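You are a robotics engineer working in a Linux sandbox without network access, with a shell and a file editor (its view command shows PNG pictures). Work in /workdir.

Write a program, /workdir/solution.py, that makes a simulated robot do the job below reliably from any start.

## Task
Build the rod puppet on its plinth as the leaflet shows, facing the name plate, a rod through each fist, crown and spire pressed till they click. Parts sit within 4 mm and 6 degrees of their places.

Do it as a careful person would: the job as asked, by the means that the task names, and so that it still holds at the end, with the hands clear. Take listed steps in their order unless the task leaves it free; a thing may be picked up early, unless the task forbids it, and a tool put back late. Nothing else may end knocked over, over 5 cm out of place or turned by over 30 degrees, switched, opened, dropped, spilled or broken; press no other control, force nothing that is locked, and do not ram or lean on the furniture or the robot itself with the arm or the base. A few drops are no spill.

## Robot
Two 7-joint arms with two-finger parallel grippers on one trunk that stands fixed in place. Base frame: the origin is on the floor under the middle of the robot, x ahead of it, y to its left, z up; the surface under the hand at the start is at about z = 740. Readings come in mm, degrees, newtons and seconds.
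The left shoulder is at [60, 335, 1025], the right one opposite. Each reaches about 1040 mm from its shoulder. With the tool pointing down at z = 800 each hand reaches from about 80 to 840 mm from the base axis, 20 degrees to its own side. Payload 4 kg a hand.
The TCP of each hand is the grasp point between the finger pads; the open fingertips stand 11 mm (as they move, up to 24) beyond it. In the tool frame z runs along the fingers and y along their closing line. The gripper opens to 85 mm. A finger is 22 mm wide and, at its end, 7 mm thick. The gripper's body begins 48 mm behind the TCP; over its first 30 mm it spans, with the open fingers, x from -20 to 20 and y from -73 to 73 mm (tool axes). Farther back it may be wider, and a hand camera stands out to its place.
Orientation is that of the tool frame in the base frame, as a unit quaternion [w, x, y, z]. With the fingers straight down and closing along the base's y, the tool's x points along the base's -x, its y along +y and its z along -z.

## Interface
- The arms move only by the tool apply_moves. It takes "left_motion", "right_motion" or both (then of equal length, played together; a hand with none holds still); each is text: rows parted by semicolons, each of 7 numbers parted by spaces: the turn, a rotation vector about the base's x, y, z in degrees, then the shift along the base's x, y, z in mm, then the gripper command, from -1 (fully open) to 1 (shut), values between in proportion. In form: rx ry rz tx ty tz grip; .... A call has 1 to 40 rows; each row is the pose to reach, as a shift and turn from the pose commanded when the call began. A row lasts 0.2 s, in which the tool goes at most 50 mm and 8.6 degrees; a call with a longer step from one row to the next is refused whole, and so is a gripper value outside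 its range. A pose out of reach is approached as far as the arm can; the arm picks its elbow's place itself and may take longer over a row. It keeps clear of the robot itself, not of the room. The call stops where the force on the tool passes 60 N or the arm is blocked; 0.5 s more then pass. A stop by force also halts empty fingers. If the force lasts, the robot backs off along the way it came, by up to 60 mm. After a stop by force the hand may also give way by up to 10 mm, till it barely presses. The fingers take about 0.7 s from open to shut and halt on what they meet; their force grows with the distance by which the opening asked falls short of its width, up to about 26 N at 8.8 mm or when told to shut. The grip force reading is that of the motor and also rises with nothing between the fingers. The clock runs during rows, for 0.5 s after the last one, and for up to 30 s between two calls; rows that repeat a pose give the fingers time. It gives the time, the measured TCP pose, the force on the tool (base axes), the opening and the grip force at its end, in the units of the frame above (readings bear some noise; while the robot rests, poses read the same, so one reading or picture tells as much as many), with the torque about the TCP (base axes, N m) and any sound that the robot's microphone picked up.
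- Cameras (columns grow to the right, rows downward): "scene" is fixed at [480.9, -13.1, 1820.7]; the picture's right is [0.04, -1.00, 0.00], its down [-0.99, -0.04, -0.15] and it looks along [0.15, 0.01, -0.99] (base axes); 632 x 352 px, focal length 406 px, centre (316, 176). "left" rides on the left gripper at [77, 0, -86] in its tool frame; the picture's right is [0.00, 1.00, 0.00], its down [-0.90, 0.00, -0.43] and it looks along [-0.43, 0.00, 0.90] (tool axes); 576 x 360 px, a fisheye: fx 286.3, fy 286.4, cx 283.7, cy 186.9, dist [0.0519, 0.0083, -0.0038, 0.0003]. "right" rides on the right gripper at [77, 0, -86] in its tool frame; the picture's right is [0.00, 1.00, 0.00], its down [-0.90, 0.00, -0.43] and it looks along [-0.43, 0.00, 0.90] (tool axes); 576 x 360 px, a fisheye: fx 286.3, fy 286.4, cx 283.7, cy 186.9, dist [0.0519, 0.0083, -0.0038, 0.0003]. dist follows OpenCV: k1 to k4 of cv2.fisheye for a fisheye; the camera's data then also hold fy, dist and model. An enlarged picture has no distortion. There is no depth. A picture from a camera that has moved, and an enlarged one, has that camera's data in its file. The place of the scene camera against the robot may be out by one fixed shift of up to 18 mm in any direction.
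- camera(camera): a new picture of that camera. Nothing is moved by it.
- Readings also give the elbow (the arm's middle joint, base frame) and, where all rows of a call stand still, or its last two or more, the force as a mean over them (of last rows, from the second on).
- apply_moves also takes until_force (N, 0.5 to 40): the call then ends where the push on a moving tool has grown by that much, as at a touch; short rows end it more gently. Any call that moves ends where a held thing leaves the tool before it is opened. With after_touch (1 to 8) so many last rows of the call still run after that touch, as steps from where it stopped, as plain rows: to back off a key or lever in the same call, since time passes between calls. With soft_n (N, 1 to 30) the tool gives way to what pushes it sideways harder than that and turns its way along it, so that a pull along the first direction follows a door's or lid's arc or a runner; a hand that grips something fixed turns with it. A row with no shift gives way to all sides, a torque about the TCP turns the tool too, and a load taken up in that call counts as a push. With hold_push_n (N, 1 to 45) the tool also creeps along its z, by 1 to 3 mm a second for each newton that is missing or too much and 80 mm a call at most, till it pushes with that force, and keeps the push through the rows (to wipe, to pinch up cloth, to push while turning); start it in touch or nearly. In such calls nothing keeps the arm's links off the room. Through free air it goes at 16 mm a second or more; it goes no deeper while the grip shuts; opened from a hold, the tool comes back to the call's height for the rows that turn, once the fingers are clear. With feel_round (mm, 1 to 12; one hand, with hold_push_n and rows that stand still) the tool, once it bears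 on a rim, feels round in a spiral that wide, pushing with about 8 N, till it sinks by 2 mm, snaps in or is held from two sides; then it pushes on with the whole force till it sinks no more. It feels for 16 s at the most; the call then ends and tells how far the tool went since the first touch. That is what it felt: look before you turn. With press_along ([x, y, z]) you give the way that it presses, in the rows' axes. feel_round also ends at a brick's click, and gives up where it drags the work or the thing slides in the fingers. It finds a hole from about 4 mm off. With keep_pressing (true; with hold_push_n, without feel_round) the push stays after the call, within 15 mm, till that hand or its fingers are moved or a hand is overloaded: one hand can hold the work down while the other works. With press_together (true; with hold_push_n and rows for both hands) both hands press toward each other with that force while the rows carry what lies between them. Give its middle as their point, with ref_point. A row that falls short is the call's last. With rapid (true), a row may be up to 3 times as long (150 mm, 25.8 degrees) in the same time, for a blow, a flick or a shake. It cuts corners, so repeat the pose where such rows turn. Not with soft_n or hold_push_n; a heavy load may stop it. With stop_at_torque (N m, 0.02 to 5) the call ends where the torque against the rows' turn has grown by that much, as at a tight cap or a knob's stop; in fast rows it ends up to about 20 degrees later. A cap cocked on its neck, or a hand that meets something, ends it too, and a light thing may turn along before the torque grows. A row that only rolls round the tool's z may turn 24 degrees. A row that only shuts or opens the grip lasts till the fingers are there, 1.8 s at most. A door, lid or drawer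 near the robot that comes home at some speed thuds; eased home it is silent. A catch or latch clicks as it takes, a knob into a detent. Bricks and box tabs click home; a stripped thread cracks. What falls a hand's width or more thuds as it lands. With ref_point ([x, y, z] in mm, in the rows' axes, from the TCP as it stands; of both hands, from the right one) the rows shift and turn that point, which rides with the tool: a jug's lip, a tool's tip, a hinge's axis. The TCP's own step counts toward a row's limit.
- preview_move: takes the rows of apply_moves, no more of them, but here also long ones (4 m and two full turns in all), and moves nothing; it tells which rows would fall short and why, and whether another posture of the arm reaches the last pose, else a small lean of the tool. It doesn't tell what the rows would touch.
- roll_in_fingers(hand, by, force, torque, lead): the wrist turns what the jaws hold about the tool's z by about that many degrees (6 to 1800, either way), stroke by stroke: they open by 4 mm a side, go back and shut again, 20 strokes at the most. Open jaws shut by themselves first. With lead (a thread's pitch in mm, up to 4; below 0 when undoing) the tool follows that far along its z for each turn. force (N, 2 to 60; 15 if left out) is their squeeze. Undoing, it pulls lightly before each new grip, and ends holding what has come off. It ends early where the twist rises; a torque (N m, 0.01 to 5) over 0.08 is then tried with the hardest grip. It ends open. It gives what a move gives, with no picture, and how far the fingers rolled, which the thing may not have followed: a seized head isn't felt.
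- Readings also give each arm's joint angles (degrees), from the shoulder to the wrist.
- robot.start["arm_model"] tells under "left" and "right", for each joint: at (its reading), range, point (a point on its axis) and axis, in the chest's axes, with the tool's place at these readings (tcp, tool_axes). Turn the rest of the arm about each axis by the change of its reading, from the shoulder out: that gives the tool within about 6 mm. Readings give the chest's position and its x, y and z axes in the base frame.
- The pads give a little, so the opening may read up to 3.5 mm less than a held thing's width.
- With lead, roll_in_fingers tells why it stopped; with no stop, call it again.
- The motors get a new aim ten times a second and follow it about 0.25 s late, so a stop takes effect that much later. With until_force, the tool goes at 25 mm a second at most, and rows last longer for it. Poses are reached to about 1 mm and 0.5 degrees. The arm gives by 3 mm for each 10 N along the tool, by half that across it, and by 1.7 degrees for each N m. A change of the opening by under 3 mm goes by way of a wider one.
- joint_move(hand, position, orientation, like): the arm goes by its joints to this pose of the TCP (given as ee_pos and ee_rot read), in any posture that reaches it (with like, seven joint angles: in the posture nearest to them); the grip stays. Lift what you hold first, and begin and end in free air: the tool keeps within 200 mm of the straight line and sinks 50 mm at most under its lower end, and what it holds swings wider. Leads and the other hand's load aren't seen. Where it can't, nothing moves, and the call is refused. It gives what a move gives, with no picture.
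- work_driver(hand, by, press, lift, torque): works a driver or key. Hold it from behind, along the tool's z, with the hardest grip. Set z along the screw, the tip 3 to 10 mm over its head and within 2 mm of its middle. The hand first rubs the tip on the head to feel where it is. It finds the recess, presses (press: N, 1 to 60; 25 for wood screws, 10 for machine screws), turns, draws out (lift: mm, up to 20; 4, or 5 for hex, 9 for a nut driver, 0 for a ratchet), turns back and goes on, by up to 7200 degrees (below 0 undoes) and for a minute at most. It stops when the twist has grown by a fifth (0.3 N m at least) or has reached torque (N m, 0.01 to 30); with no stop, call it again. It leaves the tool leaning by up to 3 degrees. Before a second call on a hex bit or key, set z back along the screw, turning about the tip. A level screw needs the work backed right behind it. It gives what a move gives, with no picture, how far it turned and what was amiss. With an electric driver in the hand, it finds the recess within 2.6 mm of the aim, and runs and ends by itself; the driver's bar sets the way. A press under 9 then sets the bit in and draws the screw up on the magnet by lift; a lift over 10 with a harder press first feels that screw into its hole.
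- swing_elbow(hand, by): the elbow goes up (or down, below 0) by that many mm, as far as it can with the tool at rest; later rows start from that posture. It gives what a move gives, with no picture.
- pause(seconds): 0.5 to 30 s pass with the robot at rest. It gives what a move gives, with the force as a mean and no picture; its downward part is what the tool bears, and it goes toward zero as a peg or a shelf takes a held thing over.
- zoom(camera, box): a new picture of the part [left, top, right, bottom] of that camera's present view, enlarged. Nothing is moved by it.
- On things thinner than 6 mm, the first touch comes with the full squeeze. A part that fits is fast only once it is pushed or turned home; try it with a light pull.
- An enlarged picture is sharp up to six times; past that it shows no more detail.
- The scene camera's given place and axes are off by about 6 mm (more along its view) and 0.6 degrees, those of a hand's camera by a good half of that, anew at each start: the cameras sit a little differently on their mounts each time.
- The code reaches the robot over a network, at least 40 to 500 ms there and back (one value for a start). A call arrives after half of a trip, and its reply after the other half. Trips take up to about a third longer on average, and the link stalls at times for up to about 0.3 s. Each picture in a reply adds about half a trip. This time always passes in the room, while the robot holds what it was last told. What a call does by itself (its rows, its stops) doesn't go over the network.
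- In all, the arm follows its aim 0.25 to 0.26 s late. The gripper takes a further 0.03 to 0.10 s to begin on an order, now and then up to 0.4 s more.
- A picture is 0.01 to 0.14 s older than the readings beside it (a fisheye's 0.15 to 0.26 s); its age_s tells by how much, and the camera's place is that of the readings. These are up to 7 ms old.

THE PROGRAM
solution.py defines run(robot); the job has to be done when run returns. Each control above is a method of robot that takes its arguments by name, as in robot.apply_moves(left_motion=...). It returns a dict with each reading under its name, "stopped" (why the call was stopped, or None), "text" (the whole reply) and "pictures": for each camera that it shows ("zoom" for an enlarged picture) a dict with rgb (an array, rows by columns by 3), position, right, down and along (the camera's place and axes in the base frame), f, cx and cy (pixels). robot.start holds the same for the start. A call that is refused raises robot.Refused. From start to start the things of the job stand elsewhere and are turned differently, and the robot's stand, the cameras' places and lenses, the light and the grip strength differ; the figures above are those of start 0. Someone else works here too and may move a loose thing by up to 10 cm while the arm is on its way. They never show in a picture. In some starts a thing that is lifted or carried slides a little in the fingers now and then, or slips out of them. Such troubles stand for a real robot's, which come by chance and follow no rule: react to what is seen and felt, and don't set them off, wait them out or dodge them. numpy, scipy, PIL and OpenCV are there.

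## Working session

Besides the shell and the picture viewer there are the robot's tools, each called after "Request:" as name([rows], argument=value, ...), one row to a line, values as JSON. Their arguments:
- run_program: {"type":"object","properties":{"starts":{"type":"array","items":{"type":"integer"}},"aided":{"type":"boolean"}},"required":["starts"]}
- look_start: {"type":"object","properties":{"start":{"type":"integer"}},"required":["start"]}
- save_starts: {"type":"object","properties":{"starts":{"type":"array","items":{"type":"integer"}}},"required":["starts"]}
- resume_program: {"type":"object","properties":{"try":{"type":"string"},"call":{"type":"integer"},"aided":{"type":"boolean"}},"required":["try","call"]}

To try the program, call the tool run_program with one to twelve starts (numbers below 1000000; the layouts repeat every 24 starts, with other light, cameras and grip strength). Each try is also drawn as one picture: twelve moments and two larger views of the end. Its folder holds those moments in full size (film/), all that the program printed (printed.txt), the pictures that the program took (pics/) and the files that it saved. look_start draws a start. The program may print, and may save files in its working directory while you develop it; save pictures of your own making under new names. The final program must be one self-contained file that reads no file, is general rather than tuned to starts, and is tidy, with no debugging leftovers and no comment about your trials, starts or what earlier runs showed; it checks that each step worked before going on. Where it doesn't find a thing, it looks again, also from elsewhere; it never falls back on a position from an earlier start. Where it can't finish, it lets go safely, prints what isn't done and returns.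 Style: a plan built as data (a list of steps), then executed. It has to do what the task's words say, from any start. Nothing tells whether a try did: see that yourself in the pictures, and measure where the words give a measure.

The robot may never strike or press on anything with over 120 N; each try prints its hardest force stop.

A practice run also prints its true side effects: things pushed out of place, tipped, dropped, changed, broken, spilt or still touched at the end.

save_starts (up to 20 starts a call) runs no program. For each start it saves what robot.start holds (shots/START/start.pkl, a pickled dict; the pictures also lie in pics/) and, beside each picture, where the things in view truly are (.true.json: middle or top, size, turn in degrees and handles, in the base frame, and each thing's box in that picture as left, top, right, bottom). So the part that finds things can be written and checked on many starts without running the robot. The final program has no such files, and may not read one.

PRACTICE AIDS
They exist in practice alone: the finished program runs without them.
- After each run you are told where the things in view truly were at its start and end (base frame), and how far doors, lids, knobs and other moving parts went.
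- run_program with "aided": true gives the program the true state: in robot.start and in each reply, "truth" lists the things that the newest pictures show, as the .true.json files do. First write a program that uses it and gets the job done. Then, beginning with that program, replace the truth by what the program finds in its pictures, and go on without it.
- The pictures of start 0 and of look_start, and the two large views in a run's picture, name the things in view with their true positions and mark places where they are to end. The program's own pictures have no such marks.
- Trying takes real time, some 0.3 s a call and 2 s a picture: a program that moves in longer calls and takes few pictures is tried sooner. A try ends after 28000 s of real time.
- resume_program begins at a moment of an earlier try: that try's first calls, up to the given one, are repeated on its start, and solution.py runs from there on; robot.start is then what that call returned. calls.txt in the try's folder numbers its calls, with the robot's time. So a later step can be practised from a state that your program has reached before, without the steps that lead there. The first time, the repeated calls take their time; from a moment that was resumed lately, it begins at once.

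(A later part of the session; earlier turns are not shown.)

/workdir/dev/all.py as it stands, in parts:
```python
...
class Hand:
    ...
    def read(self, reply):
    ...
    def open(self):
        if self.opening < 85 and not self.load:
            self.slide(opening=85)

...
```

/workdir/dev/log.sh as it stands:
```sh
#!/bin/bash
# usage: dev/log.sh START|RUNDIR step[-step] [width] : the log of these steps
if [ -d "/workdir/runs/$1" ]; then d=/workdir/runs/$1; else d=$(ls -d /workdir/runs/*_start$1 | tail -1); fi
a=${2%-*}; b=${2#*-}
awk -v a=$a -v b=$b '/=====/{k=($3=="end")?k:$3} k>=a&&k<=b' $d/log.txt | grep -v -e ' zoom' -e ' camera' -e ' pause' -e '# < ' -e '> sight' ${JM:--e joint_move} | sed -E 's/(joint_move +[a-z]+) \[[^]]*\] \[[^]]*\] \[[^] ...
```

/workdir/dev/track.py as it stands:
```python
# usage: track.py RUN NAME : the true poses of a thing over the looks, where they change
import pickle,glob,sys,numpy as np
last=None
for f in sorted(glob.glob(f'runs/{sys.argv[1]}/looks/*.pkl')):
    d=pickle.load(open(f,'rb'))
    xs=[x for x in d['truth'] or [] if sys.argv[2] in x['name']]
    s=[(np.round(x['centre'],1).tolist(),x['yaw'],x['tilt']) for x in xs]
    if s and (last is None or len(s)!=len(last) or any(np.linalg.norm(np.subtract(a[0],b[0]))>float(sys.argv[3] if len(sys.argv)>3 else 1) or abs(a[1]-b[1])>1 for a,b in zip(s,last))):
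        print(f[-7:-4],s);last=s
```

```bash
cd /workdir; dev/log.sh 140 8-14 150 | grep -E "forearm|!!|=====|MISSED|surveyed" | head -70; python3 dev/track.py 027_start140 forearm 2
```

```text
===== 8 left forearm call 526 sim 991 real 1083 cpu 191 mem 459
> pickings left forearm
look 40: left forearm m=0.93 L=423 d=[1.4 -0.4 -0.3] r=[-0.2 -2.5 0.1] E=[0.3 -0 0.8] yaw+0 tilt 3/3
> grip right left forearm
> fit_part left forearm right
> enter left forearm right left upper arm
look 41: left forearm m=0.72 L=534 d=[0.2 -0.5 1.3] r=[0.4 1.1 -0.5] E=[0.9 -1.2 1.1] yaw+0 tilt 1/1
look 42: left forearm m=0.74 L=497 d=[0.2 -0.2 0.2] r=[-0.3 0 0.1] E=[1 -0.6 0.7] yaw0 tilt 2/3
look 43: left forearm m=0.80 L=481 d=[-0.4 0.4 -0.4] r=[0.1 0 -0 ] E=[0.3 -0.3 0.5] yaw0 tilt 3/3
> settle left forearm right
> check left forearm
look 44: left forearm m=0.82 L=829 d=[-0.4 0.2 -0.6] r=[-1 -1.4 -0.3] E=[-0.6 -0.4 -0.4] yaw0 tilt 2/4
===== 9 right forearm call 572 sim 1059 real 1163 cpu 202 mem 459
> pickings right forearm
look 45: right forearm m=0.96 L=427 d=[0.2 -0.3 -0.3] r=[-0.3 -2.5 0.2] E=[0.1 -0.1 0.9] yaw+0 tilt 3/3
> grip right right forearm
> fit_part right forearm right
> enter right forearm right right upper arm
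look 46: right forearm m=0.87 L=707 d=[0.3 -0.8 0.3] r=[-0.3 0.9 -0.1] E=[0.4 -0.6 0.4] yaw0 tilt 1/1
look 47: right forearm m=0.84 L=669 d=[0.2 -0.1 0.2] r=[-0 -0.1 0.1] E=[0.1 -1.3 0.5] yaw0 tilt 3/3
look 48: right forearm m=0.85 L=626 d=[-0.2 -0.1 0.1] r=[0.4 0 0.1] E=[0.5 -0.6 1 ] yaw+0 tilt 3/3
> settle right forearm right
> check right forearm
look 49: right forearm m=0.91 L=902 d=[0.1 0.4 0.2] r=[0.5 -3.4 1.3] E=[-0.1 -0.8 0.2] yaw0 tilt 4/4
===== 10 left hand rod call 621 sim 1135 real 1236 cpu 210 mem 459
> enter left hand rod right left forearm
look 51: left forearm m=0.88 L=741 d=[0.6 -1.5 0.3] r=[-0.3 -2.5 0.7] E=[-0.1 -0.7 0.9] yaw0 tilt 4/4
look 52: left forearm m=0.88 L=757 d=[1.4 -1.3 1.6] r=[-0.1 -0.3 0 ] E=[0.1 -1 1.4] yaw0 tilt 4/4
look 53: left forearm m=0.89 L=764 d=[1.5 -1 -0.1] r=[0.1 -0.1 -0 ] E=[-0 -0.9 0.2] yaw0 tilt 5/4
look 54: left forearm m=0.89 L=740 d=[1.6 -0.8 1.5] r=[-0.1 0 0 ] E=[-0.1 -0.7 0.8] yaw0 tilt 4/4
look 58: left forearm m=0.30 L=751 d=[0 0 0] r=[0 0 0] E=[-65.8 3.6 119.6] yaw+105 tilt 5/90
===== 11 right hand rod call 704 sim 1267 real 1398 cpu 242 mem 459
> enter right hand rod right right forearm
look 60: right forearm m=0.79 L=709 d=[5.6 1.3 -1.1] r=[0.5 0.4 -3.4] E=[-0.5 -0.3 0.2] yaw+0 tilt 3/6
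look 61: right forearm m=0.82 L=725 d=[6.4 -0.5 -1.7] r=[-0.6 -1.5 -0 ] E=[0.1 -0.3 -0.6] yaw+0 tilt 5/6
look 64: right forearm m=0.89 L=732 d=[3.4 -0.1 0.2] r=[-0.5 -1.3 2 ] E=[-0.4 0.1 -0.1] yaw+0 tilt 6/6
===== 12 head call 765 sim 1374 real 1552 cpu 262 mem 459
===== 13 crown call 809 sim 1447 real 1623 cpu 271 mem 459
===== 14 spire call 855 sim 1522 real 1699 cpu 279 mem 459
look 77: left forearm m=0.22 L=1377 d=[0 0 0] r=[0 0 0] E=[-66.1 4.4 119.1] yaw+104 tilt 4/90
look 77: right forearm m=0.89 L=1440 d=[-0.1 1.2 -0.4] r=[0.2 0.1 -0.4] E=[-1.3 1.3 0.7] yaw0 tilt 6/6
===== 14 spire call 915 sim 1626 real 1823 cpu 302 mem 467
===== end call 918 sim 1649 real 1833 cpu 302 mem 467
001 [([657.0, -270.0, 776.0], -91.0, 3), ([656.0, -330.0, 776.0], -91.0, 3)]
041 [([656.0, -270.0, 776.0], -91.0, 3), ([684.0, -131.0, 952.0], -99.0, 1)]
042 [([656.0, -270.0, 776.0], -91.0, 3), ([683.0, -135.0, 926.0], -98.0, 3)]
043 [([656.0, -270.0, 776.0], -91.0, 3), ([684.0, -134.0, 908.0], -98.0, 3)]
044 [([656.0, -270.0, 776.0], -91.0, 3), ([684.0, -133.0, 899.0], -98.0, 4)]
046 [([705.0, 8.0, 954.0], -98.0, 1), ([684.0, -133.0, 899.0], -98.0, 4)]
047 [([705.0, 9.0, 926.0], -98.0, 3), ([684.0, -133.0, 899.0], -98.0, 4)]
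048 [([704.0, 7.0, 907.0], -99.0, 3), ([684.0, -133.0, 898.0], -98.0, 4)]
049 [([703.0, 6.0, 899.0], -97.0, 4), ([685.0, -134.0, 898.0], -97.0, 4)]
055 [([701.0, 2.0, 902.0], -98.0, 6), ([687.0, -133.0, 884.0], -97.0, 30)]
056 [([709.0, 7.0, 898.0], -101.0, 5), ([749.0, -138.0, 778.0], 158.0, 90)]
062 [([706.0, 7.0, 897.0], -99.0, 6), ([749.0, -138.0, 778.0], 158.0, 90)]
```

```bash
cd /workdir; dev/log.sh 140 10 170 | grep -v "plinth m=0.[89]" | sed -n 3,70p; python3 dev/v.py 027_start140 54 after 2,3,6,7 340
```

```text
622 1150s mv R 2r 0 0 0 0 0 0 -1 -> [686.8,13.7,984.2] [-0.1,-0.3,0.5] 85.5 
> watch left
look 50: left hand rod m=0.93 L=359 d=[0.1 -0.5 -0.1] r=[-0 -0 -0.3] E=[1.1 -0.6 -0.2] tilt 0/0
grasp at [-5 -5 200] z=[0.35 0.36 -0.87] y=[0.72 -0.7 0 ] w=13.0; world z=[0.35 -0.36 -0.87]
> grip right left hand rod
634 1173s mv R 6r 0 0 -0.3 8.9 -9.1 -21.7 0.5 -> [729.6,-317.4,994.3] [-0.6,0.3,-0.1] 22.8 
635 1175s mv R 9r 0 0 0 11.3 -11.4 -27.7 0.5 5 -> [739.5,-329.7,966.8] [-0.4,-0.9,-0.3] 22.8 
636 1177s mv R 5r 0 0 0 2.5 -2.6 -7.1 0.5 5 -> [742.3,-331.3,958.6] [-0.1,0,0.2] 22.8 
637 1178s mv R 2r 0 0 0 0 0 0 1 -> [742.2,-331.2,958.8] [0.2,0.2,0.6] 12.8 
638 1181s mv R 12r 0 0 0 0 0 65 1 -> [741.9,-331.6,1024.4] [0.2,-0.3,0.8] 12.8 
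> fit_part left hand rod right
> watch left
> enter left hand rod right left forearm
look 51: left hand rod m=0.87 L=602 d=[2 -2.5 -0.4] r=[-1.4 -1.4 -0.1] E=[3.1 -3.4 -0.8] tilt 2/0
look 51: left forearm m=0.88 L=741 d=[0.6 -1.5 0.3] r=[-0.3 -2.5 0.7] E=[-0.1 -0.7 0.9] yaw0 tilt 4/4
doubt 0.29
650 1202s mv R 11r 1.3 1.3 0 -0.3 0.1 -28.9 1 4 -> [656.9,-128.8,1121.9] [-0.4,-0.7,-0.3] 12.8 
look 52: left hand rod m=0.85 L=661 d=[1.1 -0.8 -1.1] r=[-0.5 -0.7 0 ] E=[3.9 -4.4 -2.4] tilt 1/2
look 52: left forearm m=0.88 L=757 d=[1.4 -1.3 1.6] r=[-0.1 -0.3 0 ] E=[0.1 -1 1.4] yaw0 tilt 4/4
doubt 0.29
656 1207s mv R 3r 0.8 0.7 0 0.6 -0.5 -5.5 1 4 -> [657.9,-129.3,1116.8] [-0.4,-0.4,0.2] 12.8 
look 53: left hand rod m=0.86 L=644 d=[-2.1 1.5 0.6] r=[0.9 1.2 -0.1] E=[1.3 -2.7 -1.3] tilt 2/3
look 53: left forearm m=0.89 L=764 d=[1.5 -1 -0.1] r=[0.1 -0.1 -0 ] E=[-0 -0.9 0.2] yaw0 tilt 5/4
doubt 0.36
662 1212s mv R 2r -1 -1.4 0 -0.2 0.1 -2.2 1 4 -> [657.9,-128.7,1115.3] [0.7,0.2,-0.5] 12.8 
look 54: left hand rod m=0.85 L=655 d=[0.2 -0.1 0.2] r=[-0.2 -0.2 0 ] E=[2 -2.9 -1 ] tilt 0/1
look 54: left forearm m=0.89 L=740 d=[1.6 -0.8 1.5] r=[-0.1 0 0 ] E=[-0.1 -0.7 0.8] yaw0 tilt 4/4
doubt 0.41
668 1216s mv R 2r 0.1 0.2 0 0 -0.2 0 1 4 -> [658,-128.6,1115] [1,0.2,-0.3] 12.8 
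669 1218s mv R 5r 0.1 0.2 0 -0.1 -0.3 -3.1 1 4 -> [658.4,-129.5,1111.8] [0.2,0.5,0.4] 12.8 
671 1223s mv R 16r -0.3 -0.1 -0.1 -0.3 0.2 -8 1 4 -> [657.6,-129.3,1104.3] [0,-0.1,-0.3] 12.8 
672 1225s mv R 33r 0.1 0.2 0 0 0.8 -125.9 1 4 -> [657.2,-129.1,1081.8] [-0.1,-1.1,3] 12.8 TOUCH 8
> enter left hand rod right plinth
look 55: left hand rod m=0.91 L=570 d=[-1.5 1.2 2.1] r=[0.9 1.3 -0 ] E=[0.3 -1 0.4] tilt 1/1
doubt 0.52
679 1234s mv R 35r -0.8 -1.2 0 -0.7 0.7 -101.7 1 4 -> [659.4,-128.8,1066.3] [0.1,1,2.5] 12.8 TOUCH 7
look 56: left hand rod m=0.84 L=575 d=[-0.4 1 1 ] r=[0.5 -1.2 -0.4] E=[-1.4 -0.9 0.6] tilt 1/1
doubt 0.52
685 1245s mv R 33r -1.3 0 0 1.8 0.5 -94 1 4 -> [659.6,-128.9,971.3] [-0.1,0.2,-0.3] 12.8 
look 57: left hand rod m=0.93 L=499 d=[0.9 -1.1 -1 ] r=[-0.5 0.6 0.2] E=[-0 -1 0.8] tilt 1/1
doubt 0.39
691 1249s mv R 3r 0.5 -0.3 0 -1.8 0 1.7 1 4 -> [657.8,-127.7,972.8] [0.1,0,0.5] 12.8 
692 1251s mv R 4r 0.1 -0.1 0 -0.1 -0.5 -2.5 1 4 -> [657.5,-129,970.5] [-0.3,0,0.1] 12.8 
694 1256s mv R 16r 0 -0.1 0 0.1 0.1 -7.9 1 4 -> [657.7,-128.9,963.6] [-0.8,0.6,0.3] 12.8 
695 1257s mv R 4r 0 -0.1 0 0.1 0.1 -9.4 1 4 -> [658,-129.4,953.9] [0.9,0.1,0] 12.8 
> settle left hand rod right
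696 1261s mv R 17r 0 -0.2 0.1 -0.1 0.3 -11.1 1 4 -> [657.5,-127.7,946.6] [-0.1,0.3,-0.4] 12.8 TOUCH 15
697 1262s mv R 3r 0 0 0 0 0 0 0.5 -> [657.5,-127.6,946.7] [-0.2,0.2,-0.2] 22.8 
698 1264s mv R 7r 0 0 0 -11.5 4.7 21.7 0.5 8 -> [645.1,-123.2,968.2] [0,0.2,0.3] 22.8 
699 1266s mv R 4r 0 0 0 -18.4 7.5 34.7 0.5 -> [628.2,-115.7,1003.4] [-0.4,-0.7,-1.3] 22.8 
> check left hand rod
look 58: left hand rod m=0.86 L=722 d=[0.7 -1.3 -0.3] r=[3 3.2 -0 ] E=[-0.4 1.7 0.5] tilt 4/2
look 58: left forearm m=0.30 L=751 d=[0 0 0] r=[0 0 0] E=[-65.8 3.6 119.6] yaw+105 tilt 5/90Traceback (most recent call last):
  File "/workdir/dev/v.py", line 22, in <module>
    a=sys.argv;draw(a[1],int(a[2]),a[3] if len(a)>3 else 'after',[int(i) for i in a[4].split(',')] if len(a)>4 else None,size=int(a[5]) if len(a)>5 else 340)
               ~~~~^^^^^^^^^^^^^^^^^^^^^^^^^^^^^^^^^^^^^^^^^^^^^^^^^^^^^^^^^^^^^^^^^^^^^^^^^^^^^^^^^^^^^^^^^^^^^^^^^^^^^^^^^^^^^^^^^^^^^^^^^^^^^^^^^^^^^^^^^^
  File "/workdir/dev/v.py", line 14, in draw
    for v in (V if pick is None else [V[i] for i in pick]):
                                      ~^^^
IndexError: list index out of range
```

View /workdir/dev/t.png

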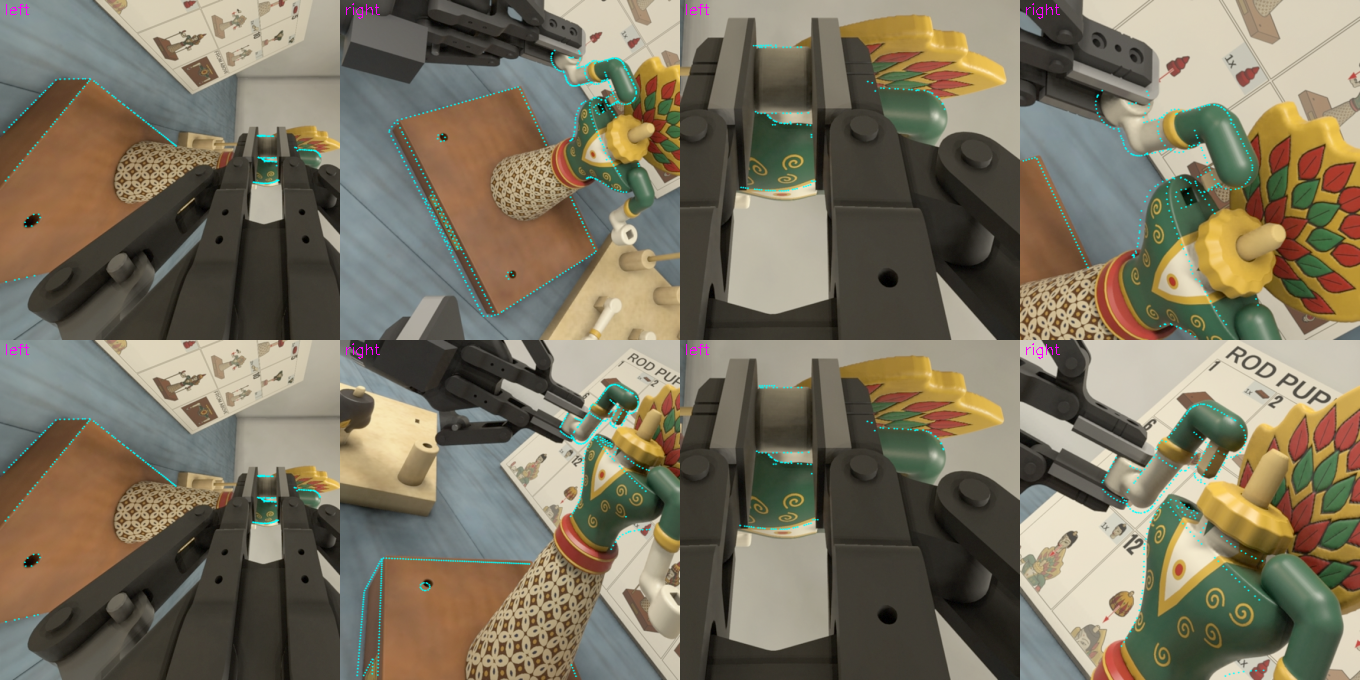

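```bash
cd /workdir; python3 dev/v.py 027_start140 52 after 0,1,2,3 420
```

```text
(no output)
```

View /workdir/dev/t.png

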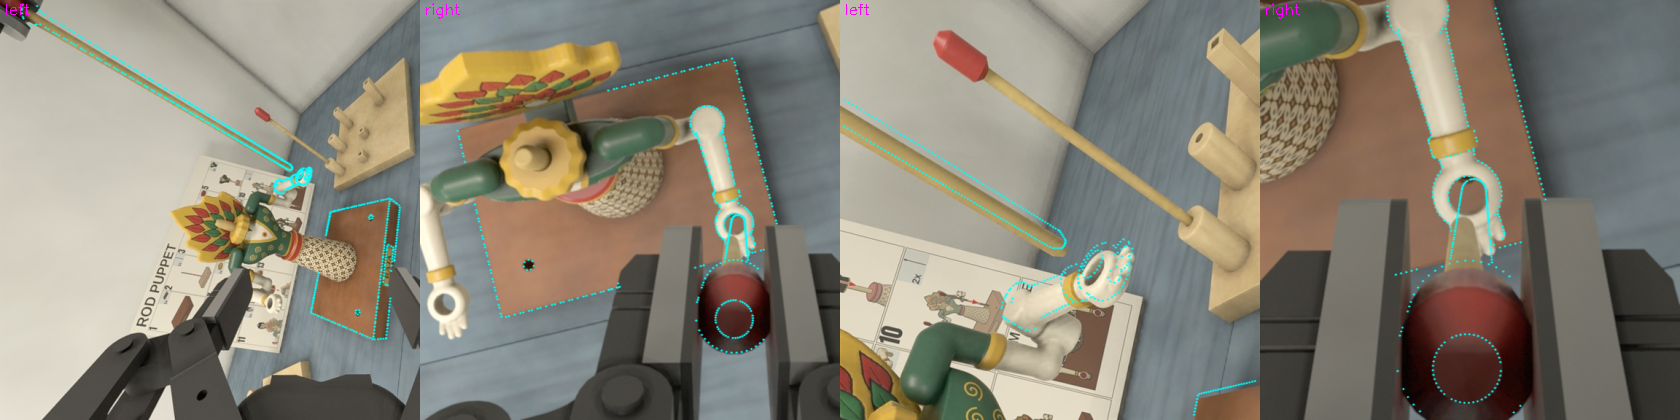

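```bash
cd /workdir; JM="-e xxxx" dev/log.sh 142 7 170 | grep -v "plinth m=0.[89]" | head -60 | cut -c1-150;  dev/log.sh 142 6 170 | tail -14
```

```text
===== 7 right upper arm call 586 sim 1251 real 1339 cpu 279 mem 431
> pickings right upper arm
!! pickings NoWay no hand can pick up the right upper arm
> make_room right upper arm
> slide_tray limb tray
587 1260s mv R 2r 0 0 0 0 0 0 -1 -> [705.5,-199.4,988.6] [0,0.1,-0.4] 85.1 
> watch left
588 1263s jm left -> [431,-293.8,917.8] [-0.6,-0.5,-0.2] 84.9 4 
592 1268s jm right -> [689.8,-237.5,949.3] [-0.1,1.1,0] 85.1 1 
593 1270s jm right -> [558.5,-297.4,954.2] [0.5,-0.5,0.7] 85.1 0 
594 1272s jm right -> [618.3,-389.1,858.8] [0.1,-0.8,1.1] 85.1 1 
look 53: limb tray m=0.84 L=2558 d=[-0.3 0.2 0.1] r=[-0.1 -0.1 -0.1] 
grasp at [36 -35 62] z=[0.5 -0 -0.87] y=[-0 1 -0] w=14.0; world z=[-0.29 -0.41 -0.87]
> grip right limb tray
598 1277s mv R 6r -0.1 -0.1 -0.1 -7.6 -9.8 -21.6 0.4 -> [610.4,-398.2,836.7] [0.6,-0.2,0.2] 23.9 
599 1280s mv R 9r 0 0 0 -9.2 -13.1 -27.7 0.4 5 -> [601.2,-412.1,809.3] [0.7,-0.3,0] 23.9 
600 1282s mv R 6r 0 0 0 -2.3 -3.5 -6.9 0.4 5 -> [599.3,-415,802.2] [-0.1,-0.5,0.4] 23.9 
601 1284s mv R 2r 0 0 0 0 0 0 1 -> [599.4,-414.8,802.5] [-0.1,0.5,0.4] 14.5 
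602 1289s mv R 21r 0.1 0.1 0.1 0.5 59.9 0.7 1 15 -> [599.7,-357.1,802.3] [0.1,-2.2,1] 14.5 
603 1290s mv R 3r 0 0 0 0 0 0 0.4 -> [599.3,-355.3,803.1] [0.2,-0.4,-0.7] 24.4 
604 1293s mv R 7r 0 0 0 7.2 10.2 21.7 0.4 8 -> [607.2,-345.4,824.8] [-0.3,0.5,0.2] 24.4 
605 1294s mv R 4r 0 0 0 11.5 16.3 34.6 0.4 -> [618.7,-328.7,859.4] [-0.2,0.1,-0.4] 24.4 
> pickings right upper arm
609 1300s mv R 2r 0 0 0 0 0 0 -1 -> [618.7,-328.9,859.2] [0,-0.3,0.1] 85.2 
> watch left
look 54: MISSED [('right upper arm','E=[-7.2 -39.6 10.7] yaw+26 tilt 48/90')]
> recover
613 1311s jm left -> [544.1,127.7,904.5] [0,-0.2,0] 84.9 2 
614 1315s jm left -> [240.5,688.5,1081.1] [0,-0.1,-0.8] 84.9 3 
615 1318s jm left -> [489.5,219.1,1060] [-0.6,-0.4,0.1] 84.9 5 
618 1327s jm right -> [492,-424.8,1054.8] [0.1,0.2,0.4] 85.2 5 
621 1332s jm left -> [567.2,89.5,1051.4] [0.5,0.5,-0.5] 84.9 2 
625 1339s jm left -> [606.5,-26.3,1099.1] [0.2,0.3,-0.2] 84.9 2 
630 1346s jm left -> [440.9,-121.6,1072.2] [0.1,-0.8,-0.3] 84.9 0 
634 1353s jm left -> [485.2,191.5,1055.1] [-0.1,-0.6,0.3] 84.9 5 
637 1359s jm right -> [568,-226.6,1051.4] [-0.5,0,-0.2] 85.2 2 
641 1364s jm right -> [564.7,-95,1089.1] [0.7,0.9,-0.5] 85.2 3 
646 1371s jm right -> [505.9,-137.5,992.1] [0.1,-0.1,0.6] 85.2 0 
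647 1375s jm right -> [474.5,-104.5,1047.4] [-0.2,-1.2,0.1] 85.2 5 
651 1382s jm right -> [408.1,-286.5,906.9] [0.1,0,0.1] 85.2 0 
652 1389s jm right -> [492.4,-425.1,1055.4] [0.7,0.1,0.2] 85.2 5 
look 55: torso m=0.80 L=3344 d=[0.3 0 -0.2] r=[-0.6 0.7 -0 ] E=[-1.3 -0.1 1.2] yaw-1 tilt 1/0
look 56: wing m=0.76 L=1316 d=[-0.4 -0.1 -0.2] r=[0.1 -0.8 1.5] E=[-0.7 -0.4 1 ] yaw0 tilt 0/0
look 57: left upper arm m=0.90 L=1261 d=[-0 -0.1 -0.3] r=[0.2 -0.4 -0.4] E=[-1 -0 2.3] yaw+0 tilt 2/3
655 1403s jm right -> [537.6,-294.1,1097.1] [0.4,0.1,-0.2] 85.2 3 
658 1408s jm right -> [431.4,-187.8,1048.6] [-0.5,0.7,1.3] 85.2 3 
661 1412s jm right -> [410.6,-307.9,1012.1] [-0.6,-0.8,0] 85.2 4 
662 1416s jm right -> [493.9,-411.6,1077.5] [0.1,0.2,0.4] 85.2 5 
665 1423s jm left -> [694.1,211.7,1098.1] [0,0.2,-0.4] 84.9 1 
668 1428s jm left -> [611.7,120.3,1072.9] [-0.2,0.1,-0.4] 84.9 0 
671 1434s jm left -> [698.6,360,1025.8] [0.2,0.1,-0.9] 84.9 1 
surveyed; missing: []
> pickings right upper arm
> watch left
674 1470s jm left -> [577.2,-186.3,1038.6] [0,-0.4,0.3] 84.9 1 
675 1472s jm left -> [575.9,-186.2,917.8] [-0.5,0,0.1] 84.9 2 
676 1476s jm right -> [698,-479.8,833.8] [0.3,-0.2,-0.4] 85.2 1 
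look 58: right upper arm m=0.92 L=440 d=[1.3 -0.1 0.9] r=[-1 -3.4 0 ] E=[-0.4 -0 1.3] yaw+0 tilt 90/90
grasp at [49 20 -38] z=[-0.07 -1 0 ] y=[-0 -0 1] w=15.0; world z=[0.05 0.02 -1 ]
> grip right right upper arm
569 1226s mv R 5r 0.1 -0.2 -0.3 0.2 -0.1 -7.1 1 2.5 -> [704.6,-183.4,945] [1.1,0,0.6] 13.1 
570 1228s mv R 5r 0.1 -0.2 -0.3 0.1 0.3 -3.1 1 2.5 -> [704.9,-182.9,942.5] [1.2,0,-0.9] 13.1 
572 1234s mv R 17r -0.2 0.1 0.1 -0.1 0 -8.3 1 2.5 -> [705.2,-182.9,933] [0.3,-0.2,0.1] 13.1 
look 51: left upper arm m=0.84 L=657 d=[0.2 0.2 -0.2] r=[-0.1 -0.1 -0.1] E=[-0.1 0.5 1.2] yaw+0 tilt 0/0
look 51: torso m=0.81 L=786 d=[0.7 0.3 0.1] r=[0 0.4 0.1] E=[0.3 0.5 0.7] yaw-1 tilt 1/0
doubt 0.16
> settle left upper arm right
578 1244s mv R 15r -0.1 0.5 2.5 2.5 -0.4 -9.3 1 2.5 -> [707.5,-183.1,926.2] [0.4,0.2,0.3] 13.1 TOUCH 15
579 1245s mv R 3r 0 0 0 0 0 0 0.5 -> [707.5,-183.2,926.1] [0.4,-0.3,-0.8] 22.9 
580 1248s mv R 7r 0 0 0 -0.9 -6.3 24.2 0.5 8 -> [706.7,-189.2,951] [-0.3,0.1,-0.4] 22.9 
581 1249s mv R 4r 0 0 0 -1.4 -10.1 38.7 0.5 -> [705.4,-199.5,988.7] [0,-1.1,0.5] 22.9 
> check left upper arm
look 52: left upper arm m=0.90 L=961 d=[-0.3 -0.1 -1 ] r=[3.3 -0.2 0.2] E=[-0.6 0.2 1.1] yaw+1 tilt 3/3
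look 52: torso m=0.82 L=735 d=[0.1 0.5 -0.1] r=[0.5 0.5 1.3] E=[-0 -0.3 0.4] yaw0 tilt 1/0
```

```bash
cd /workdir; dev/log.sh 138 13 150 | grep -v -E "plinth m=0.[89]|doubt" | grep -E "crown|grasp|!!|SLID|^[0-9]+ [0-9]+s mv . [0-9]+r 0 0 0 0 0 0 1 " | head -50; echo; dev/log.sh 142 13 150 | grep -v -E "plinth m=0.[89]|doubt" | grep -E "crown|grasp|!!|SLID|surv|^[0-9]+ [0-9]+s mv . [0-9]+r 0 0 0 0 0 0 1 " | head -30;  python3 dev/track.py 027_start142 "gilt crown" 2
```

```text
===== 13 crown call 840 sim 1571 real 1647 cpu 305 mem 439
> pickings crown
look 71: crown m=0.83 L=432 d=[-0.4 0.3 -0.5] r=[-0.4 0.1 0.4] E=[-0.2 1.3 -0.9] tilt 0/0
grasp at [-2 -4 36] z=[0.39 0.77 -0.5 ] y=[0.89 -0.45 0 ] w=36.5; world z=[0.68 -0.54 -0.5 ]
> grip left crown
854 1600s mv L 2r 0 0 0 0 0 0 1 -> [510.8,-246.7,777.9] [0.8,-0.6,2.6] 34.3 
> fit_part crown left
> enter crown left head
SLID [-5 -0.2 -9.6] 25 deg
look 72: crown m=0.45 L=472 d=[-0.4 0.9 -0.5] r=[1.8 -0.3 0.3] E=[2.9 2.5 -3.3] tilt 24/0
!! sight Trouble the crown can't be made out
865 1622s mv L 2r 0 0 0 0 0 0 1 10 -> [705.3,-59.6,1092] [-0.1,-0.9,0.3] 6.1 
> fit_part crown left
> enter crown left head
look 73: crown m=0.49 L=450 d=[0.3 -1.7 1.7] r=[-3.9 -0.8 -0.3] E=[5.5 -1.9 -0.2] tilt 4/24
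!! sight Trouble the crown can't be made out
873 1634s mv L 2r 0 0 0 0 0 0 1 10 -> [697.5,-56.2,1099.4] [-0.3,0.7,0.6] 6.1 
> fit_part crown left
> enter crown left head
look 74: crown m=0.52 L=488 d=[-2.9 1.9 -2.4] r=[6.9 2.7 -3 ] E=[2.7 0.1 -2.1] tilt 7/22
look 75: crown m=0.43 L=482 d=[0 0 0] r=[0 0 0] E=[2.2 -0.4 -2.3] tilt 0/26
!! sight Trouble the crown can't be made out
> fit_part crown left
> enter crown left head
look 76: crown m=0.43 L=405 d=[0 0 0] r=[0 0 0] E=[2.4 1 -2.4] tilt 0/26
!! sight Trouble the crown can't be made out
895 1665s mv L 2r 0 0 0 0 0 0 1 10 -> [698,-57.4,1100.3] [0.1,0,0.1] 6.1 
look 77: crown m=0.50 L=218 d=[-0.4 1.5 0.2] r=[0.1 -0.1 -0.5] E=[-2.9 -0.5 -1.1] tilt 88/83
grasp at [8 8 4] z=[-0.71 -0.71 0 ] y=[-0.71 0.71 0 ] w=42.0; world z=[0.06 0.99 -0.09]
> grip right crown
918 1727s mv R 2r 0 0 0 0 0 0 1 -> [476.4,-127.9,997.4] [-1.8,-0.3,0.1] 42 
> fit_part crown right
> enter crown right head
SLID [2.3 0.6 2.1] 28 deg
look 78: crown m=0.66 L=713 d=[-1.2 0.1 0.6] r=[-0.2 1 -0.4] E=[0.6 -0.3 1.2] tilt 29/27
!! enter Trouble the crown has turned in the fingers
931 1755s mv R 2r 0 0 0 0 0 0 1 10 -> [694.8,-57.8,1058.1] [-0.5,0.2,-0.3] 42 
look 79: crown m=0.69 L=495 d=[-1 0.1 -0.3] r=[-1.5 0.6 0.8] E=[-0.3 0.3 -0.8] tilt 73/70
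grasp at [4 -4 14] z=[-0.35 0.35 -0.87] y=[0.71 0.71 0 ] w=42.0; world z=[-0.18 -0.89 -0.41]
> grip left crown
943 1793s mv L 2r 0 0 0 0 0 0 1 -> [527,-92.2,1004.9] [0.4,0.6,0] 41.9 
> fit_part crown left
> enter crown left head
SLID [0.1 -1 -0 ] 23 deg
look 80: crown m=0.64 L=714 d=[-0 0 -0] r=[0.1 0.1 0.2] E=[0.2 -0.5 -0.1] tilt 4/3
look 81: crown m=0.64 L=721 d=[0.3 0.3 -0 ] r=[-0.1 -0.1 0.5] E=[-0.2 0.6 -0 ] tilt 0/1
look 82: crown m=0.65 L=1361 d=[0 0 0.3] r=[-0 0.2 1 ] E=[-0.2 0.6 0.3] tilt 0/1
> settle crown left
> press crown left
> check crown

===== 13 crown call 997 sim 2109 real 2130 cpu 416 mem 431
> pickings crown
look 89: crown m=0.84 L=462 d=[0.9 -0.5 -1.1] r=[0.4 0.2 -0.2] E=[0.6 -0.7 -1.5] tilt 0/0
grasp at [-1 5 35] z=[0.07 -0.25 -0.97] y=[0.96 0.28 -0 ] w=38.7; world z=[-0.19 0.19 -0.96]
> grip right crown
1010 2137s mv R 2r 0 0 0 0 0 0 1 -> [493.3,-325.3,774.3] [0.1,0.3,0] 39.6 
> fit_part crown right
!! fit_part Lost the crown slipped out of the fingers
surveyed; missing: ['crown']
> pickings crown
!! pickings Lost the crown wasn't found
surveyed; missing: []
> pickings crown
look 104: crown m=0.76 L=462 d=[0.8 1.5 0.8] r=[-0.1 -0.6 -0.3] E=[0.5 0.6 0.8] tilt 133/133
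grasp at [3 17 -2] z=[-0.16 -0.99 0 ] y=[0.99 -0.16 0 ] w=42.0; world z=[0.62 0.47 -0.63]
> grip right crown
1102 2358s mv R 2r 0 0 0 0 0 0 1 -> [669.6,-247.9,780.6] [0.1,0,0] 41.5 
> fit_part crown right
> enter crown right head
look 105: crown m=0.68 L=832 d=[-0.2 0.4 1.5] r=[2 0.9 2.4] E=[-0.2 -0.7 1.7] tilt 2/1
look 106: crown m=0.66 L=813 d=[0.5 -0.5 0.2] r=[0 -0.1 -0.6] E=[-0 -0.7 1.9] tilt 0/2
> settle crown right
> press crown right
> check crown
look 107: crown m=0.82 L=842 d=[-0.2 -1.2 -0.9] r=[1.5 0.5 -0.4] E=[0.3 0.1 2.2] tilt 2/0
001 [([489.0, -321.0, 760.0], 176.0, 0)]
090 [([664.0, -239.0, 755.0], -138.0, 133)]
105 [([717.0, -118.0, 1074.0], 155.0, 1)]
106 [([719.0, -118.0, 1047.0], 155.0, 2)]
107 [([718.0, -119.0, 1025.0], 155.0, 0)]
111 [([718.0, -119.0, 1025.0], 157.0, 0)]
```

```bash
cd /workdir; cat > dev/gstat.py <<'E'
# usage: gstat.py PARTWORD : grasps of a part in the late runs and what followed
import glob,re,sys
for f in sorted(glob.glob('runs/02[2-9]_*/log.txt')+glob.glob('runs/0[3-9]*_*/log.txt')):
    L=open(f).read().split('\n')
    for i,l in enumerate(L):
        if '> grip' in l and sys.argv[1] in l:
            g=re.sub(r'\s+',' ',L[i-1]).replace('. ',' ').replace('# grasp at','').replace('[ ','[').replace('-0 ','0 ')
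            out=[];w=None
            for m in L[i+1:]:
                if '> grip' in m or '=====' in m or '> check' in m: break
                if w is None and re.search(r'2r 0.0 0.0 0.0 0.0 0.0 0.0 1.0',m): w=m.split()[-1]
                if 'SLID' in m and int(m.split()[-2])>7: out.append('slid'+m.split()[-2])
                if '!!' in m: out.append(' '.join(m.split()[-4:]))
            if len(sys.argv)<3 or out: print(f[5:-8],g.split(';')[0],w,out[:3])
E
python3 dev/gstat.py crown
```

```text
022_start33   [9 -2 31.] z=[-0.48 0.13 -0.87] y=[-0.26 -0.97 0 ] w=41.1 39.4 []
025_start78   [-6 7 31.] z=[0.34 -0.37 -0.87] y=[0.74 0.68 0 ] w=41.1 40.8 []
025_start81   [-8 -4 31.] z=[0.44 0.23 -0.87] y=[0.47 -0.89 0 ] w=41.1 40.3 []
025_start94   [5 2 35.] z=[-0.23 -0.11 -0.97] y=[-0.44 0.9 0 ] w=38.7 39.2 []
026_start101   [5 -8 31.] z=[-0.27 0.42 -0.87] y=[-0.84 -0.54 0 ] w=41.1 40.5 []
026_start97   [1 5 35.] z=[-0.03 -0.26 -0.97] y=[-0.99 0.1 0 ] w=38.7 38.8 ['slid15']
027_start127   [4 -3 35.] z=[-0.21 0.15 -0.97] y=[0.57 0.82 0 ] w=38.7 39.2 []
027_start136   [5 1 35.] z=[-0.26 -0.03 -0.97] y=[-0.12 0.99 0 ] w=38.7 39.1 []
027_start138   [-2 -4 36.] z=[0.39 0.77 -0.5 ] y=[0.89 -0.45 0 ] w=36.5 34.3 ['slid25', "can't be made out", "can't be made out"]
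027_start138   [8 8 4.] z=[-0.71 -0.71 0 ] y=[-0.71 0.71 0 ] w=42.0 42.0 ['slid28', 'turned in the fingers']
027_start138   [4 -4 14.] z=[-0.35 0.35 -0.87] y=[0.71 0.71 0 ] w=42.0 41.9 ['slid23']
027_start140   [-2 3 36.] z=[0.49 -0.72 -0.5 ] y=[-0.83 -0.56 0 ] w=36.5 34.9 []
027_start141   [2 4 36.] z=[-0.33 -0.8 -0.5 ] y=[-0.92 0.38 0 ] w=36.5 35.0 []
027_start142   [-1 5 35.] z=[0.07 -0.25 -0.97] y=[0.96 0.28 0 ] w=38.7 39.6 ['out of the fingers', "the crown wasn't found"]
027_start142   [3 17 -2.] z=[-0.16 -0.99 0 ] y=[0.99 -0.16 0 ] w=42.0 41.5 []
```

```bash
cd /workdir; cat > dev/t45.py <<'E'
import glob,re,collections,numpy as np
C=collections.defaultdict(list)
for f in sorted(glob.glob('runs/02[4-9]_*/log.txt')):
    step=None
    for l in open(f):
        if '=====' in l: step=l.split()[2]
        m=re.search(r'look \d+: (.*) m=(\S+) L=(\d+).*E=\[(.*)\](?: yaw([-+]?\d+))? tilt (\d+)/(\d+)',l)
        if m and step!='end':
            n=m[1].replace('left ','').replace('right ','')
            own={'torso':3,'wing':4,'upper arm':7,'forearm':9,'head':12,'centre rod':0,'crown':13,'collar':5}.get(n)
            if own is not None and int(step)>own: C[n].append((float(m[2]),int(m[5] or 0),int(m[6]),int(m[7])))
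for n,v in C.items():
    v=np.array(v);print(n,len(v),'true tilt',collections.Counter(v[:,3].astype(int).tolist()).most_common(6),'| est tilt',np.percentile(v[:,2],[50,90,97]),'| yaw err',np.percentile(abs(v[:,1]),[50,80,90,97]))
E
python3 dev/t45.py; python3 dev/v.py 027_start133 47 before
```

```text
centre rod 367 true tilt [(0, 328), (1, 30), (2, 9)] | est tilt [0. 1. 2.] | yaw err [0. 0. 0. 0.]
torso 337 true tilt [(0, 299), (1, 35), (2, 3)] | est tilt [0. 1. 2.] | yaw err [0.   1.   1.   3.92]
upper arm 185 true tilt [(3, 150), (4, 23), (2, 10), (1, 2)] | est tilt [3. 3. 4.] | yaw err [0. 1. 1. 2.]
forearm 114 true tilt [(5, 59), (6, 45), (4, 8), (90, 2)] | est tilt [5. 6. 6.] | yaw err [ 0.   0.4  1.  10. ]
head 63 true tilt [(0, 63)] | est tilt [1. 2. 3.] | yaw err [1.  2.6 3.  4. ]
crown 48 true tilt [(0, 48)] | est tilt [2. 3. 3.] | yaw err [0. 0. 0. 0.]
wing 16 true tilt [(0, 16)] | est tilt [1.   1.   1.55] | yaw err [0.5  1.   1.5  2.55]
collar 11 true tilt [(0, 11)] | est tilt [1. 1. 1.] | yaw err [0. 0. 0. 0.]
```

View /workdir/dev/t.png

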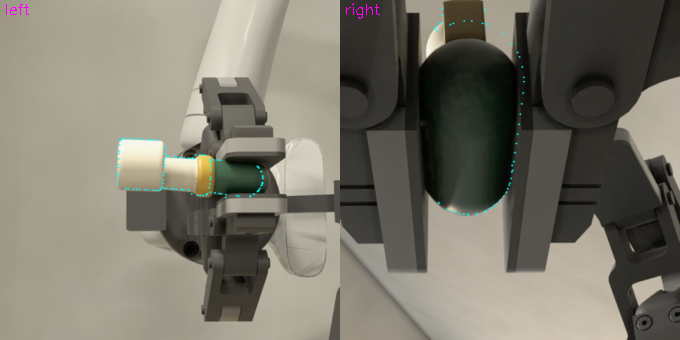

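```bash
cd /workdir; cat dev/ed.py; cat dev/bench.py; sed -n 1,60p dev/lib.py
```

```text
def sub(p, *pairs):
    s=open(p).read()
    for a,b in zip(pairs[::2],pairs[1::2]):
        assert s.count(a)==1,(p,a,s.count(a))
        s=s.replace(a,b)
    open(p,'w').write(s)
def block(p,start,end,new):
    s=open(p).read();a=s.index(start);b=s.index(end,a) if end else len(s);open(p,'w').write(s[:a]+new+s[b:])
H,SC,G,PL,W,V,SE,M,R=['/workdir/src/'+n+'.py' for n in '55_hand 60_scene 65_grasps 90_plan 95_work 40_vision 45_search 25_models 50_room'.split()]
# refits recorded looks with a load, keeping the hold from look to look.  usage: bench.py TAG RUN...
from t38 import *
import lib
def rel(d,x):
    near=[t for t in d['truth'] if globals().get(NAMES.get(t['name'],'')) is x.shape];t=min(near,key=lambda t:norm(x.centre-t['centre']))
    return x.centre-t['centre'],abs(angle(x.pose[:3,2],Z)-t['tilt']),0 if x.shape.round or t['tilt']>20 else abs(wrap(np.degrees(np.arctan2(x.pose[1,0],x.pose[0,0]))-t['yaw']))
def wrap(a): return (a+180)%360-180
def run_bench(run,only=None,seek=True):
    L=open(f'runs/{run}/log.txt').read();rows=[];hold=None;last=0
    for n in range(1,len(glob.glob(f'runs/{run}/looks/*'))+1):
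        if only and n not in only: continue
        d=pickle.load(open(f'runs/{run}/looks/{n:03}.pkl','rb'))
        if 'loads' not in d or not any(x in d['spreads'] for x in d['loads'].values()): continue
        b,V,d=look_scene(run,n);sc=b.scene;h=next(h for h in b.hands if h.load and h.load.name in d['spreads']);part=h.load
        at=L.index(f'look {n}:');seg=L[last:at];last=at
        if hold is not None and '> grip' not in seg: h.hold=hold;part.pose=h.tool@hold
        else: h.measured=None
        names=list(d['spreads']);sp={b.bodies[k]:r for k,r in d['spreads'].items()};mate=b.bodies[names[1]] if len(names)>1 else None
        if mate and mate.shape is CENTRE_ROD and run[:3]>='026':
            mate.riders=[x for x in sc.built if x.shape in(TORSO,COLLAR)]
        scale=norm(sp[part][3:],2)/norm(in_hand(h)[3:],2);t=time.time();T=part.pose
        finds=[];weigh=Evidence.weigh
        def spy(s,body,poses,*a):
            f=weigh(s,body,poses,*a)
            if f.pose is not None:
                e,ti,ya=rel(d,Body('',body.shape,f.pose));finds.append(dict(q=f.quality,m=f.match,c=f.colour,e=e,a=max(ti,ya),way=norm(place(f.pose-T,body.shape.landmarks),axis=1).mean(),spans=h.spans(body.shape,f.pose)))
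            return f
        Evidence.weigh=spy;e0=rel(d,part)
        if scale>.9 and seek: sc.seek_load(h,V)
        Evidence.weigh=weigh
        slid=part.pose is not T
        if len(names)>1: sp[part]=in_hand(h,min(scale,1))
        f=sc.locate(sp,V);hold=h.hold
        def err(poses):
            keep=[x.pose for x in sp]
            for x in sp: x.pose=poses(x)
            e,ti,ya=rel(d,part);e=e-(rel(d,mate)[0] if mate else 0)
            for x,T in zip(sp,keep): x.pose=T
            return e,max(ti,ya)
        new,old=err(lambda x:x.pose),err(lambda x:d['after'][x.name])
        om=[float(re.search(rf'look {n}: {x.name} m=(\S+)',L).group(1)) if re.search(rf'look {n}: {x.name} m=',L) else 1 for x in(part,mate or part)]
        rows.append(dict(run=run,n=n,name=part.name,mate=mate and mate.name,new=new,old=old,m=[f[part].match,f[mate or part].match],om=om,slid=slid,finds=finds,e0=e0,t=time.time()-t))
        if only: print(n,part.name,np.round(rows[-1]['m'],2),om,new,old,'SLID'*slid,f'{time.time()-t:.1f}s')
    return rows
if __name__=='__main__':
    if len(sys.argv)>3: run_bench(sys.argv[2],[int(a) for a in sys.argv[3].split(',')] if ',' in sys.argv[3] else range(*[int(a) for a in sys.argv[3].split('-')]))
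    else:
        os.makedirs(f'/tmp/bench/{sys.argv[1]}',exist_ok=True);pickle.dump(run_bench(sys.argv[2]),open(f'/tmp/bench/{sys.argv[1]}/{sys.argv[2]}.pkl','wb'))
import os;os.environ["OMP_NUM_THREADS"]=os.environ["OPENBLAS_NUM_THREADS"]="1"
import glob,pickle,time,sys,json
sys.path.insert(0,'/workdir/dev')
from tile import tile
exec(compile(''.join(open(f).read() for f in sorted(glob.glob(os.environ.get('SRC','/workdir/src')+'/*.py'))),'/workdir/dev/all.py','exec'))
open('/workdir/dev/all.py','w').write(''.join(open(f).read() for f in sorted(glob.glob(os.environ.get('SRC','/workdir/src')+'/*.py'))))
def load(f): return pickle.load(open(sorted(glob.glob(f))[-1],'rb'))
def overlay(view,bodies,others=(),s=1,rot180=False,crop=None):
    im=cv2.resize(view.rgb,None,fx=s,fy=s,interpolation=cv2.INTER_CUBIC)
    for b in bodies:
        P=outline(b,view,[*bodies,*others],count=300)[0]
        if not len(P): continue
        for u,v in (view.project(P)+.5)*s-.5:
            if 0<=u<im.shape[1] and 0<=v<im.shape[0]: cv2.circle(im,(int(u*16),int(v*16)),14,(0,255,255),-1,cv2.LINE_AA,4)
    return np.ascontiguousarray(im[::-1,::-1]) if rot180 else im
class Cam0:
    def __init__(s,name,c=np.eye(4)): s.name=name;s.correction=c;s.hand=name!='scene'
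def unpack(d,cams=None):
    p=dict(d['picture']);p['rgb']=cv2.imdecode(p['rgb'],1)
    c=cams[d['camera']] if cams else Cam0(d['camera'],d['correction'])
    v=View(p,c,d['screens'].astype(float));v.tag=d.get('tag');v.truth=d.get('truth');v.d=d;return v
def survey(s):
    cams={n:Cam0(n) for n in('left','right','scene')}
    V=[unpack(d,cams) for d in load(f'runs/*_start{s}/survey.pkl')['views']]
    for c in cams.values(): Camera.balance(c,V)
    return V,cams

NAMES={'puppet plinth':'PLINTH','centre rod':'CENTRE_ROD','carved skirt':'SKIRT','carved belt':'BELT','painted torso':'TORSO','gilt back wing':'WING','gilt collar':'COLLAR','white-faced head':'HEAD','upper arm':'UPPER_ARM','forearm':'FOREARM','hand rod':'HAND_ROD','gilt crown':'CROWN','crown spire':'SPIRE'}
def true_list(V):
    seen={}
    for v in V:
        for x in v.truth or []:
            if x['name'] in NAMES: seen[x['name']+str(x['centre'])]=x
    return list(seen.values())
def true_body(x):
    S=globals()[NAMES[x['name']]];R=rot(Z*(x['yaw']+(0 if x['name']=='upper armX' else 0)))
    return Body(x['name'],S,pose(np.array(x['centre'])-R@S.centre,R))
SURV=[0,3,9,10,12,14,15,17,19]
np.set_printoptions(suppress=True,linewidth=200,precision=2)
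def whiskers(view,bodies,others=(),s=2,gain=10,size=None,rot180=False,gam=.75):
    """residuals drawn gain times too long"""
    im=cv2.resize((255*(view.rgb/255.)**gam).astype('u1'),None,fx=s,fy=s,interpolation=cv2.INTER_CUBIC);allp=[]
    for b in bodies:
        p=Probe(b,view,[*bodies,*others],1.5)
        if not len(p.points): continue
        o,t=p.peaks(.6);allp.append(p.pixels)
        for a,c,w in list(zip((p.pixels+.5)*s-.5,p.across*o[:,None]*s*gain,t))[::2]:
            A=tuple((a*16).astype(int).tolist())
            if w>.3 and gain: cv2.line(im,A,tuple(((a+c)*16).astype(int).tolist()),(255,0,255),1,cv2.LINE_AA,4)
            cv2.circle(im,A,16,(0,255,255) if w>.3 else (255,0,0),-1,cv2.LINE_AA,4)
    if allp:
        q=np.vstack(allp)*s;m=(q.min(0)+q.max(0))/2;h=max(q.max(0)-q.min(0))/2*1.15+6
        im=cv2.getRectSubPix(im,(int(2*h),int(2*h)),tuple(m.tolist()))
    if size: im=cv2.resize(im,(size,size),interpolation=cv2.INTER_AREA)
    return np.ascontiguousarray(im[::-1,::-1]) if rot180 else im
def survey2(s):
    V,cams=survey(s);d=pickle.load(open('/workdir/dev/survey_poses.pkl','rb'))[s]
    for n,c in cams.items(): c.correction=d['cams'][n]
    for v in V: v.pose=v.given@v.camera.correction
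    return V,cams,[Body(n,globals()[NAMES[n]],T) for n,T in d['bodies']]
```

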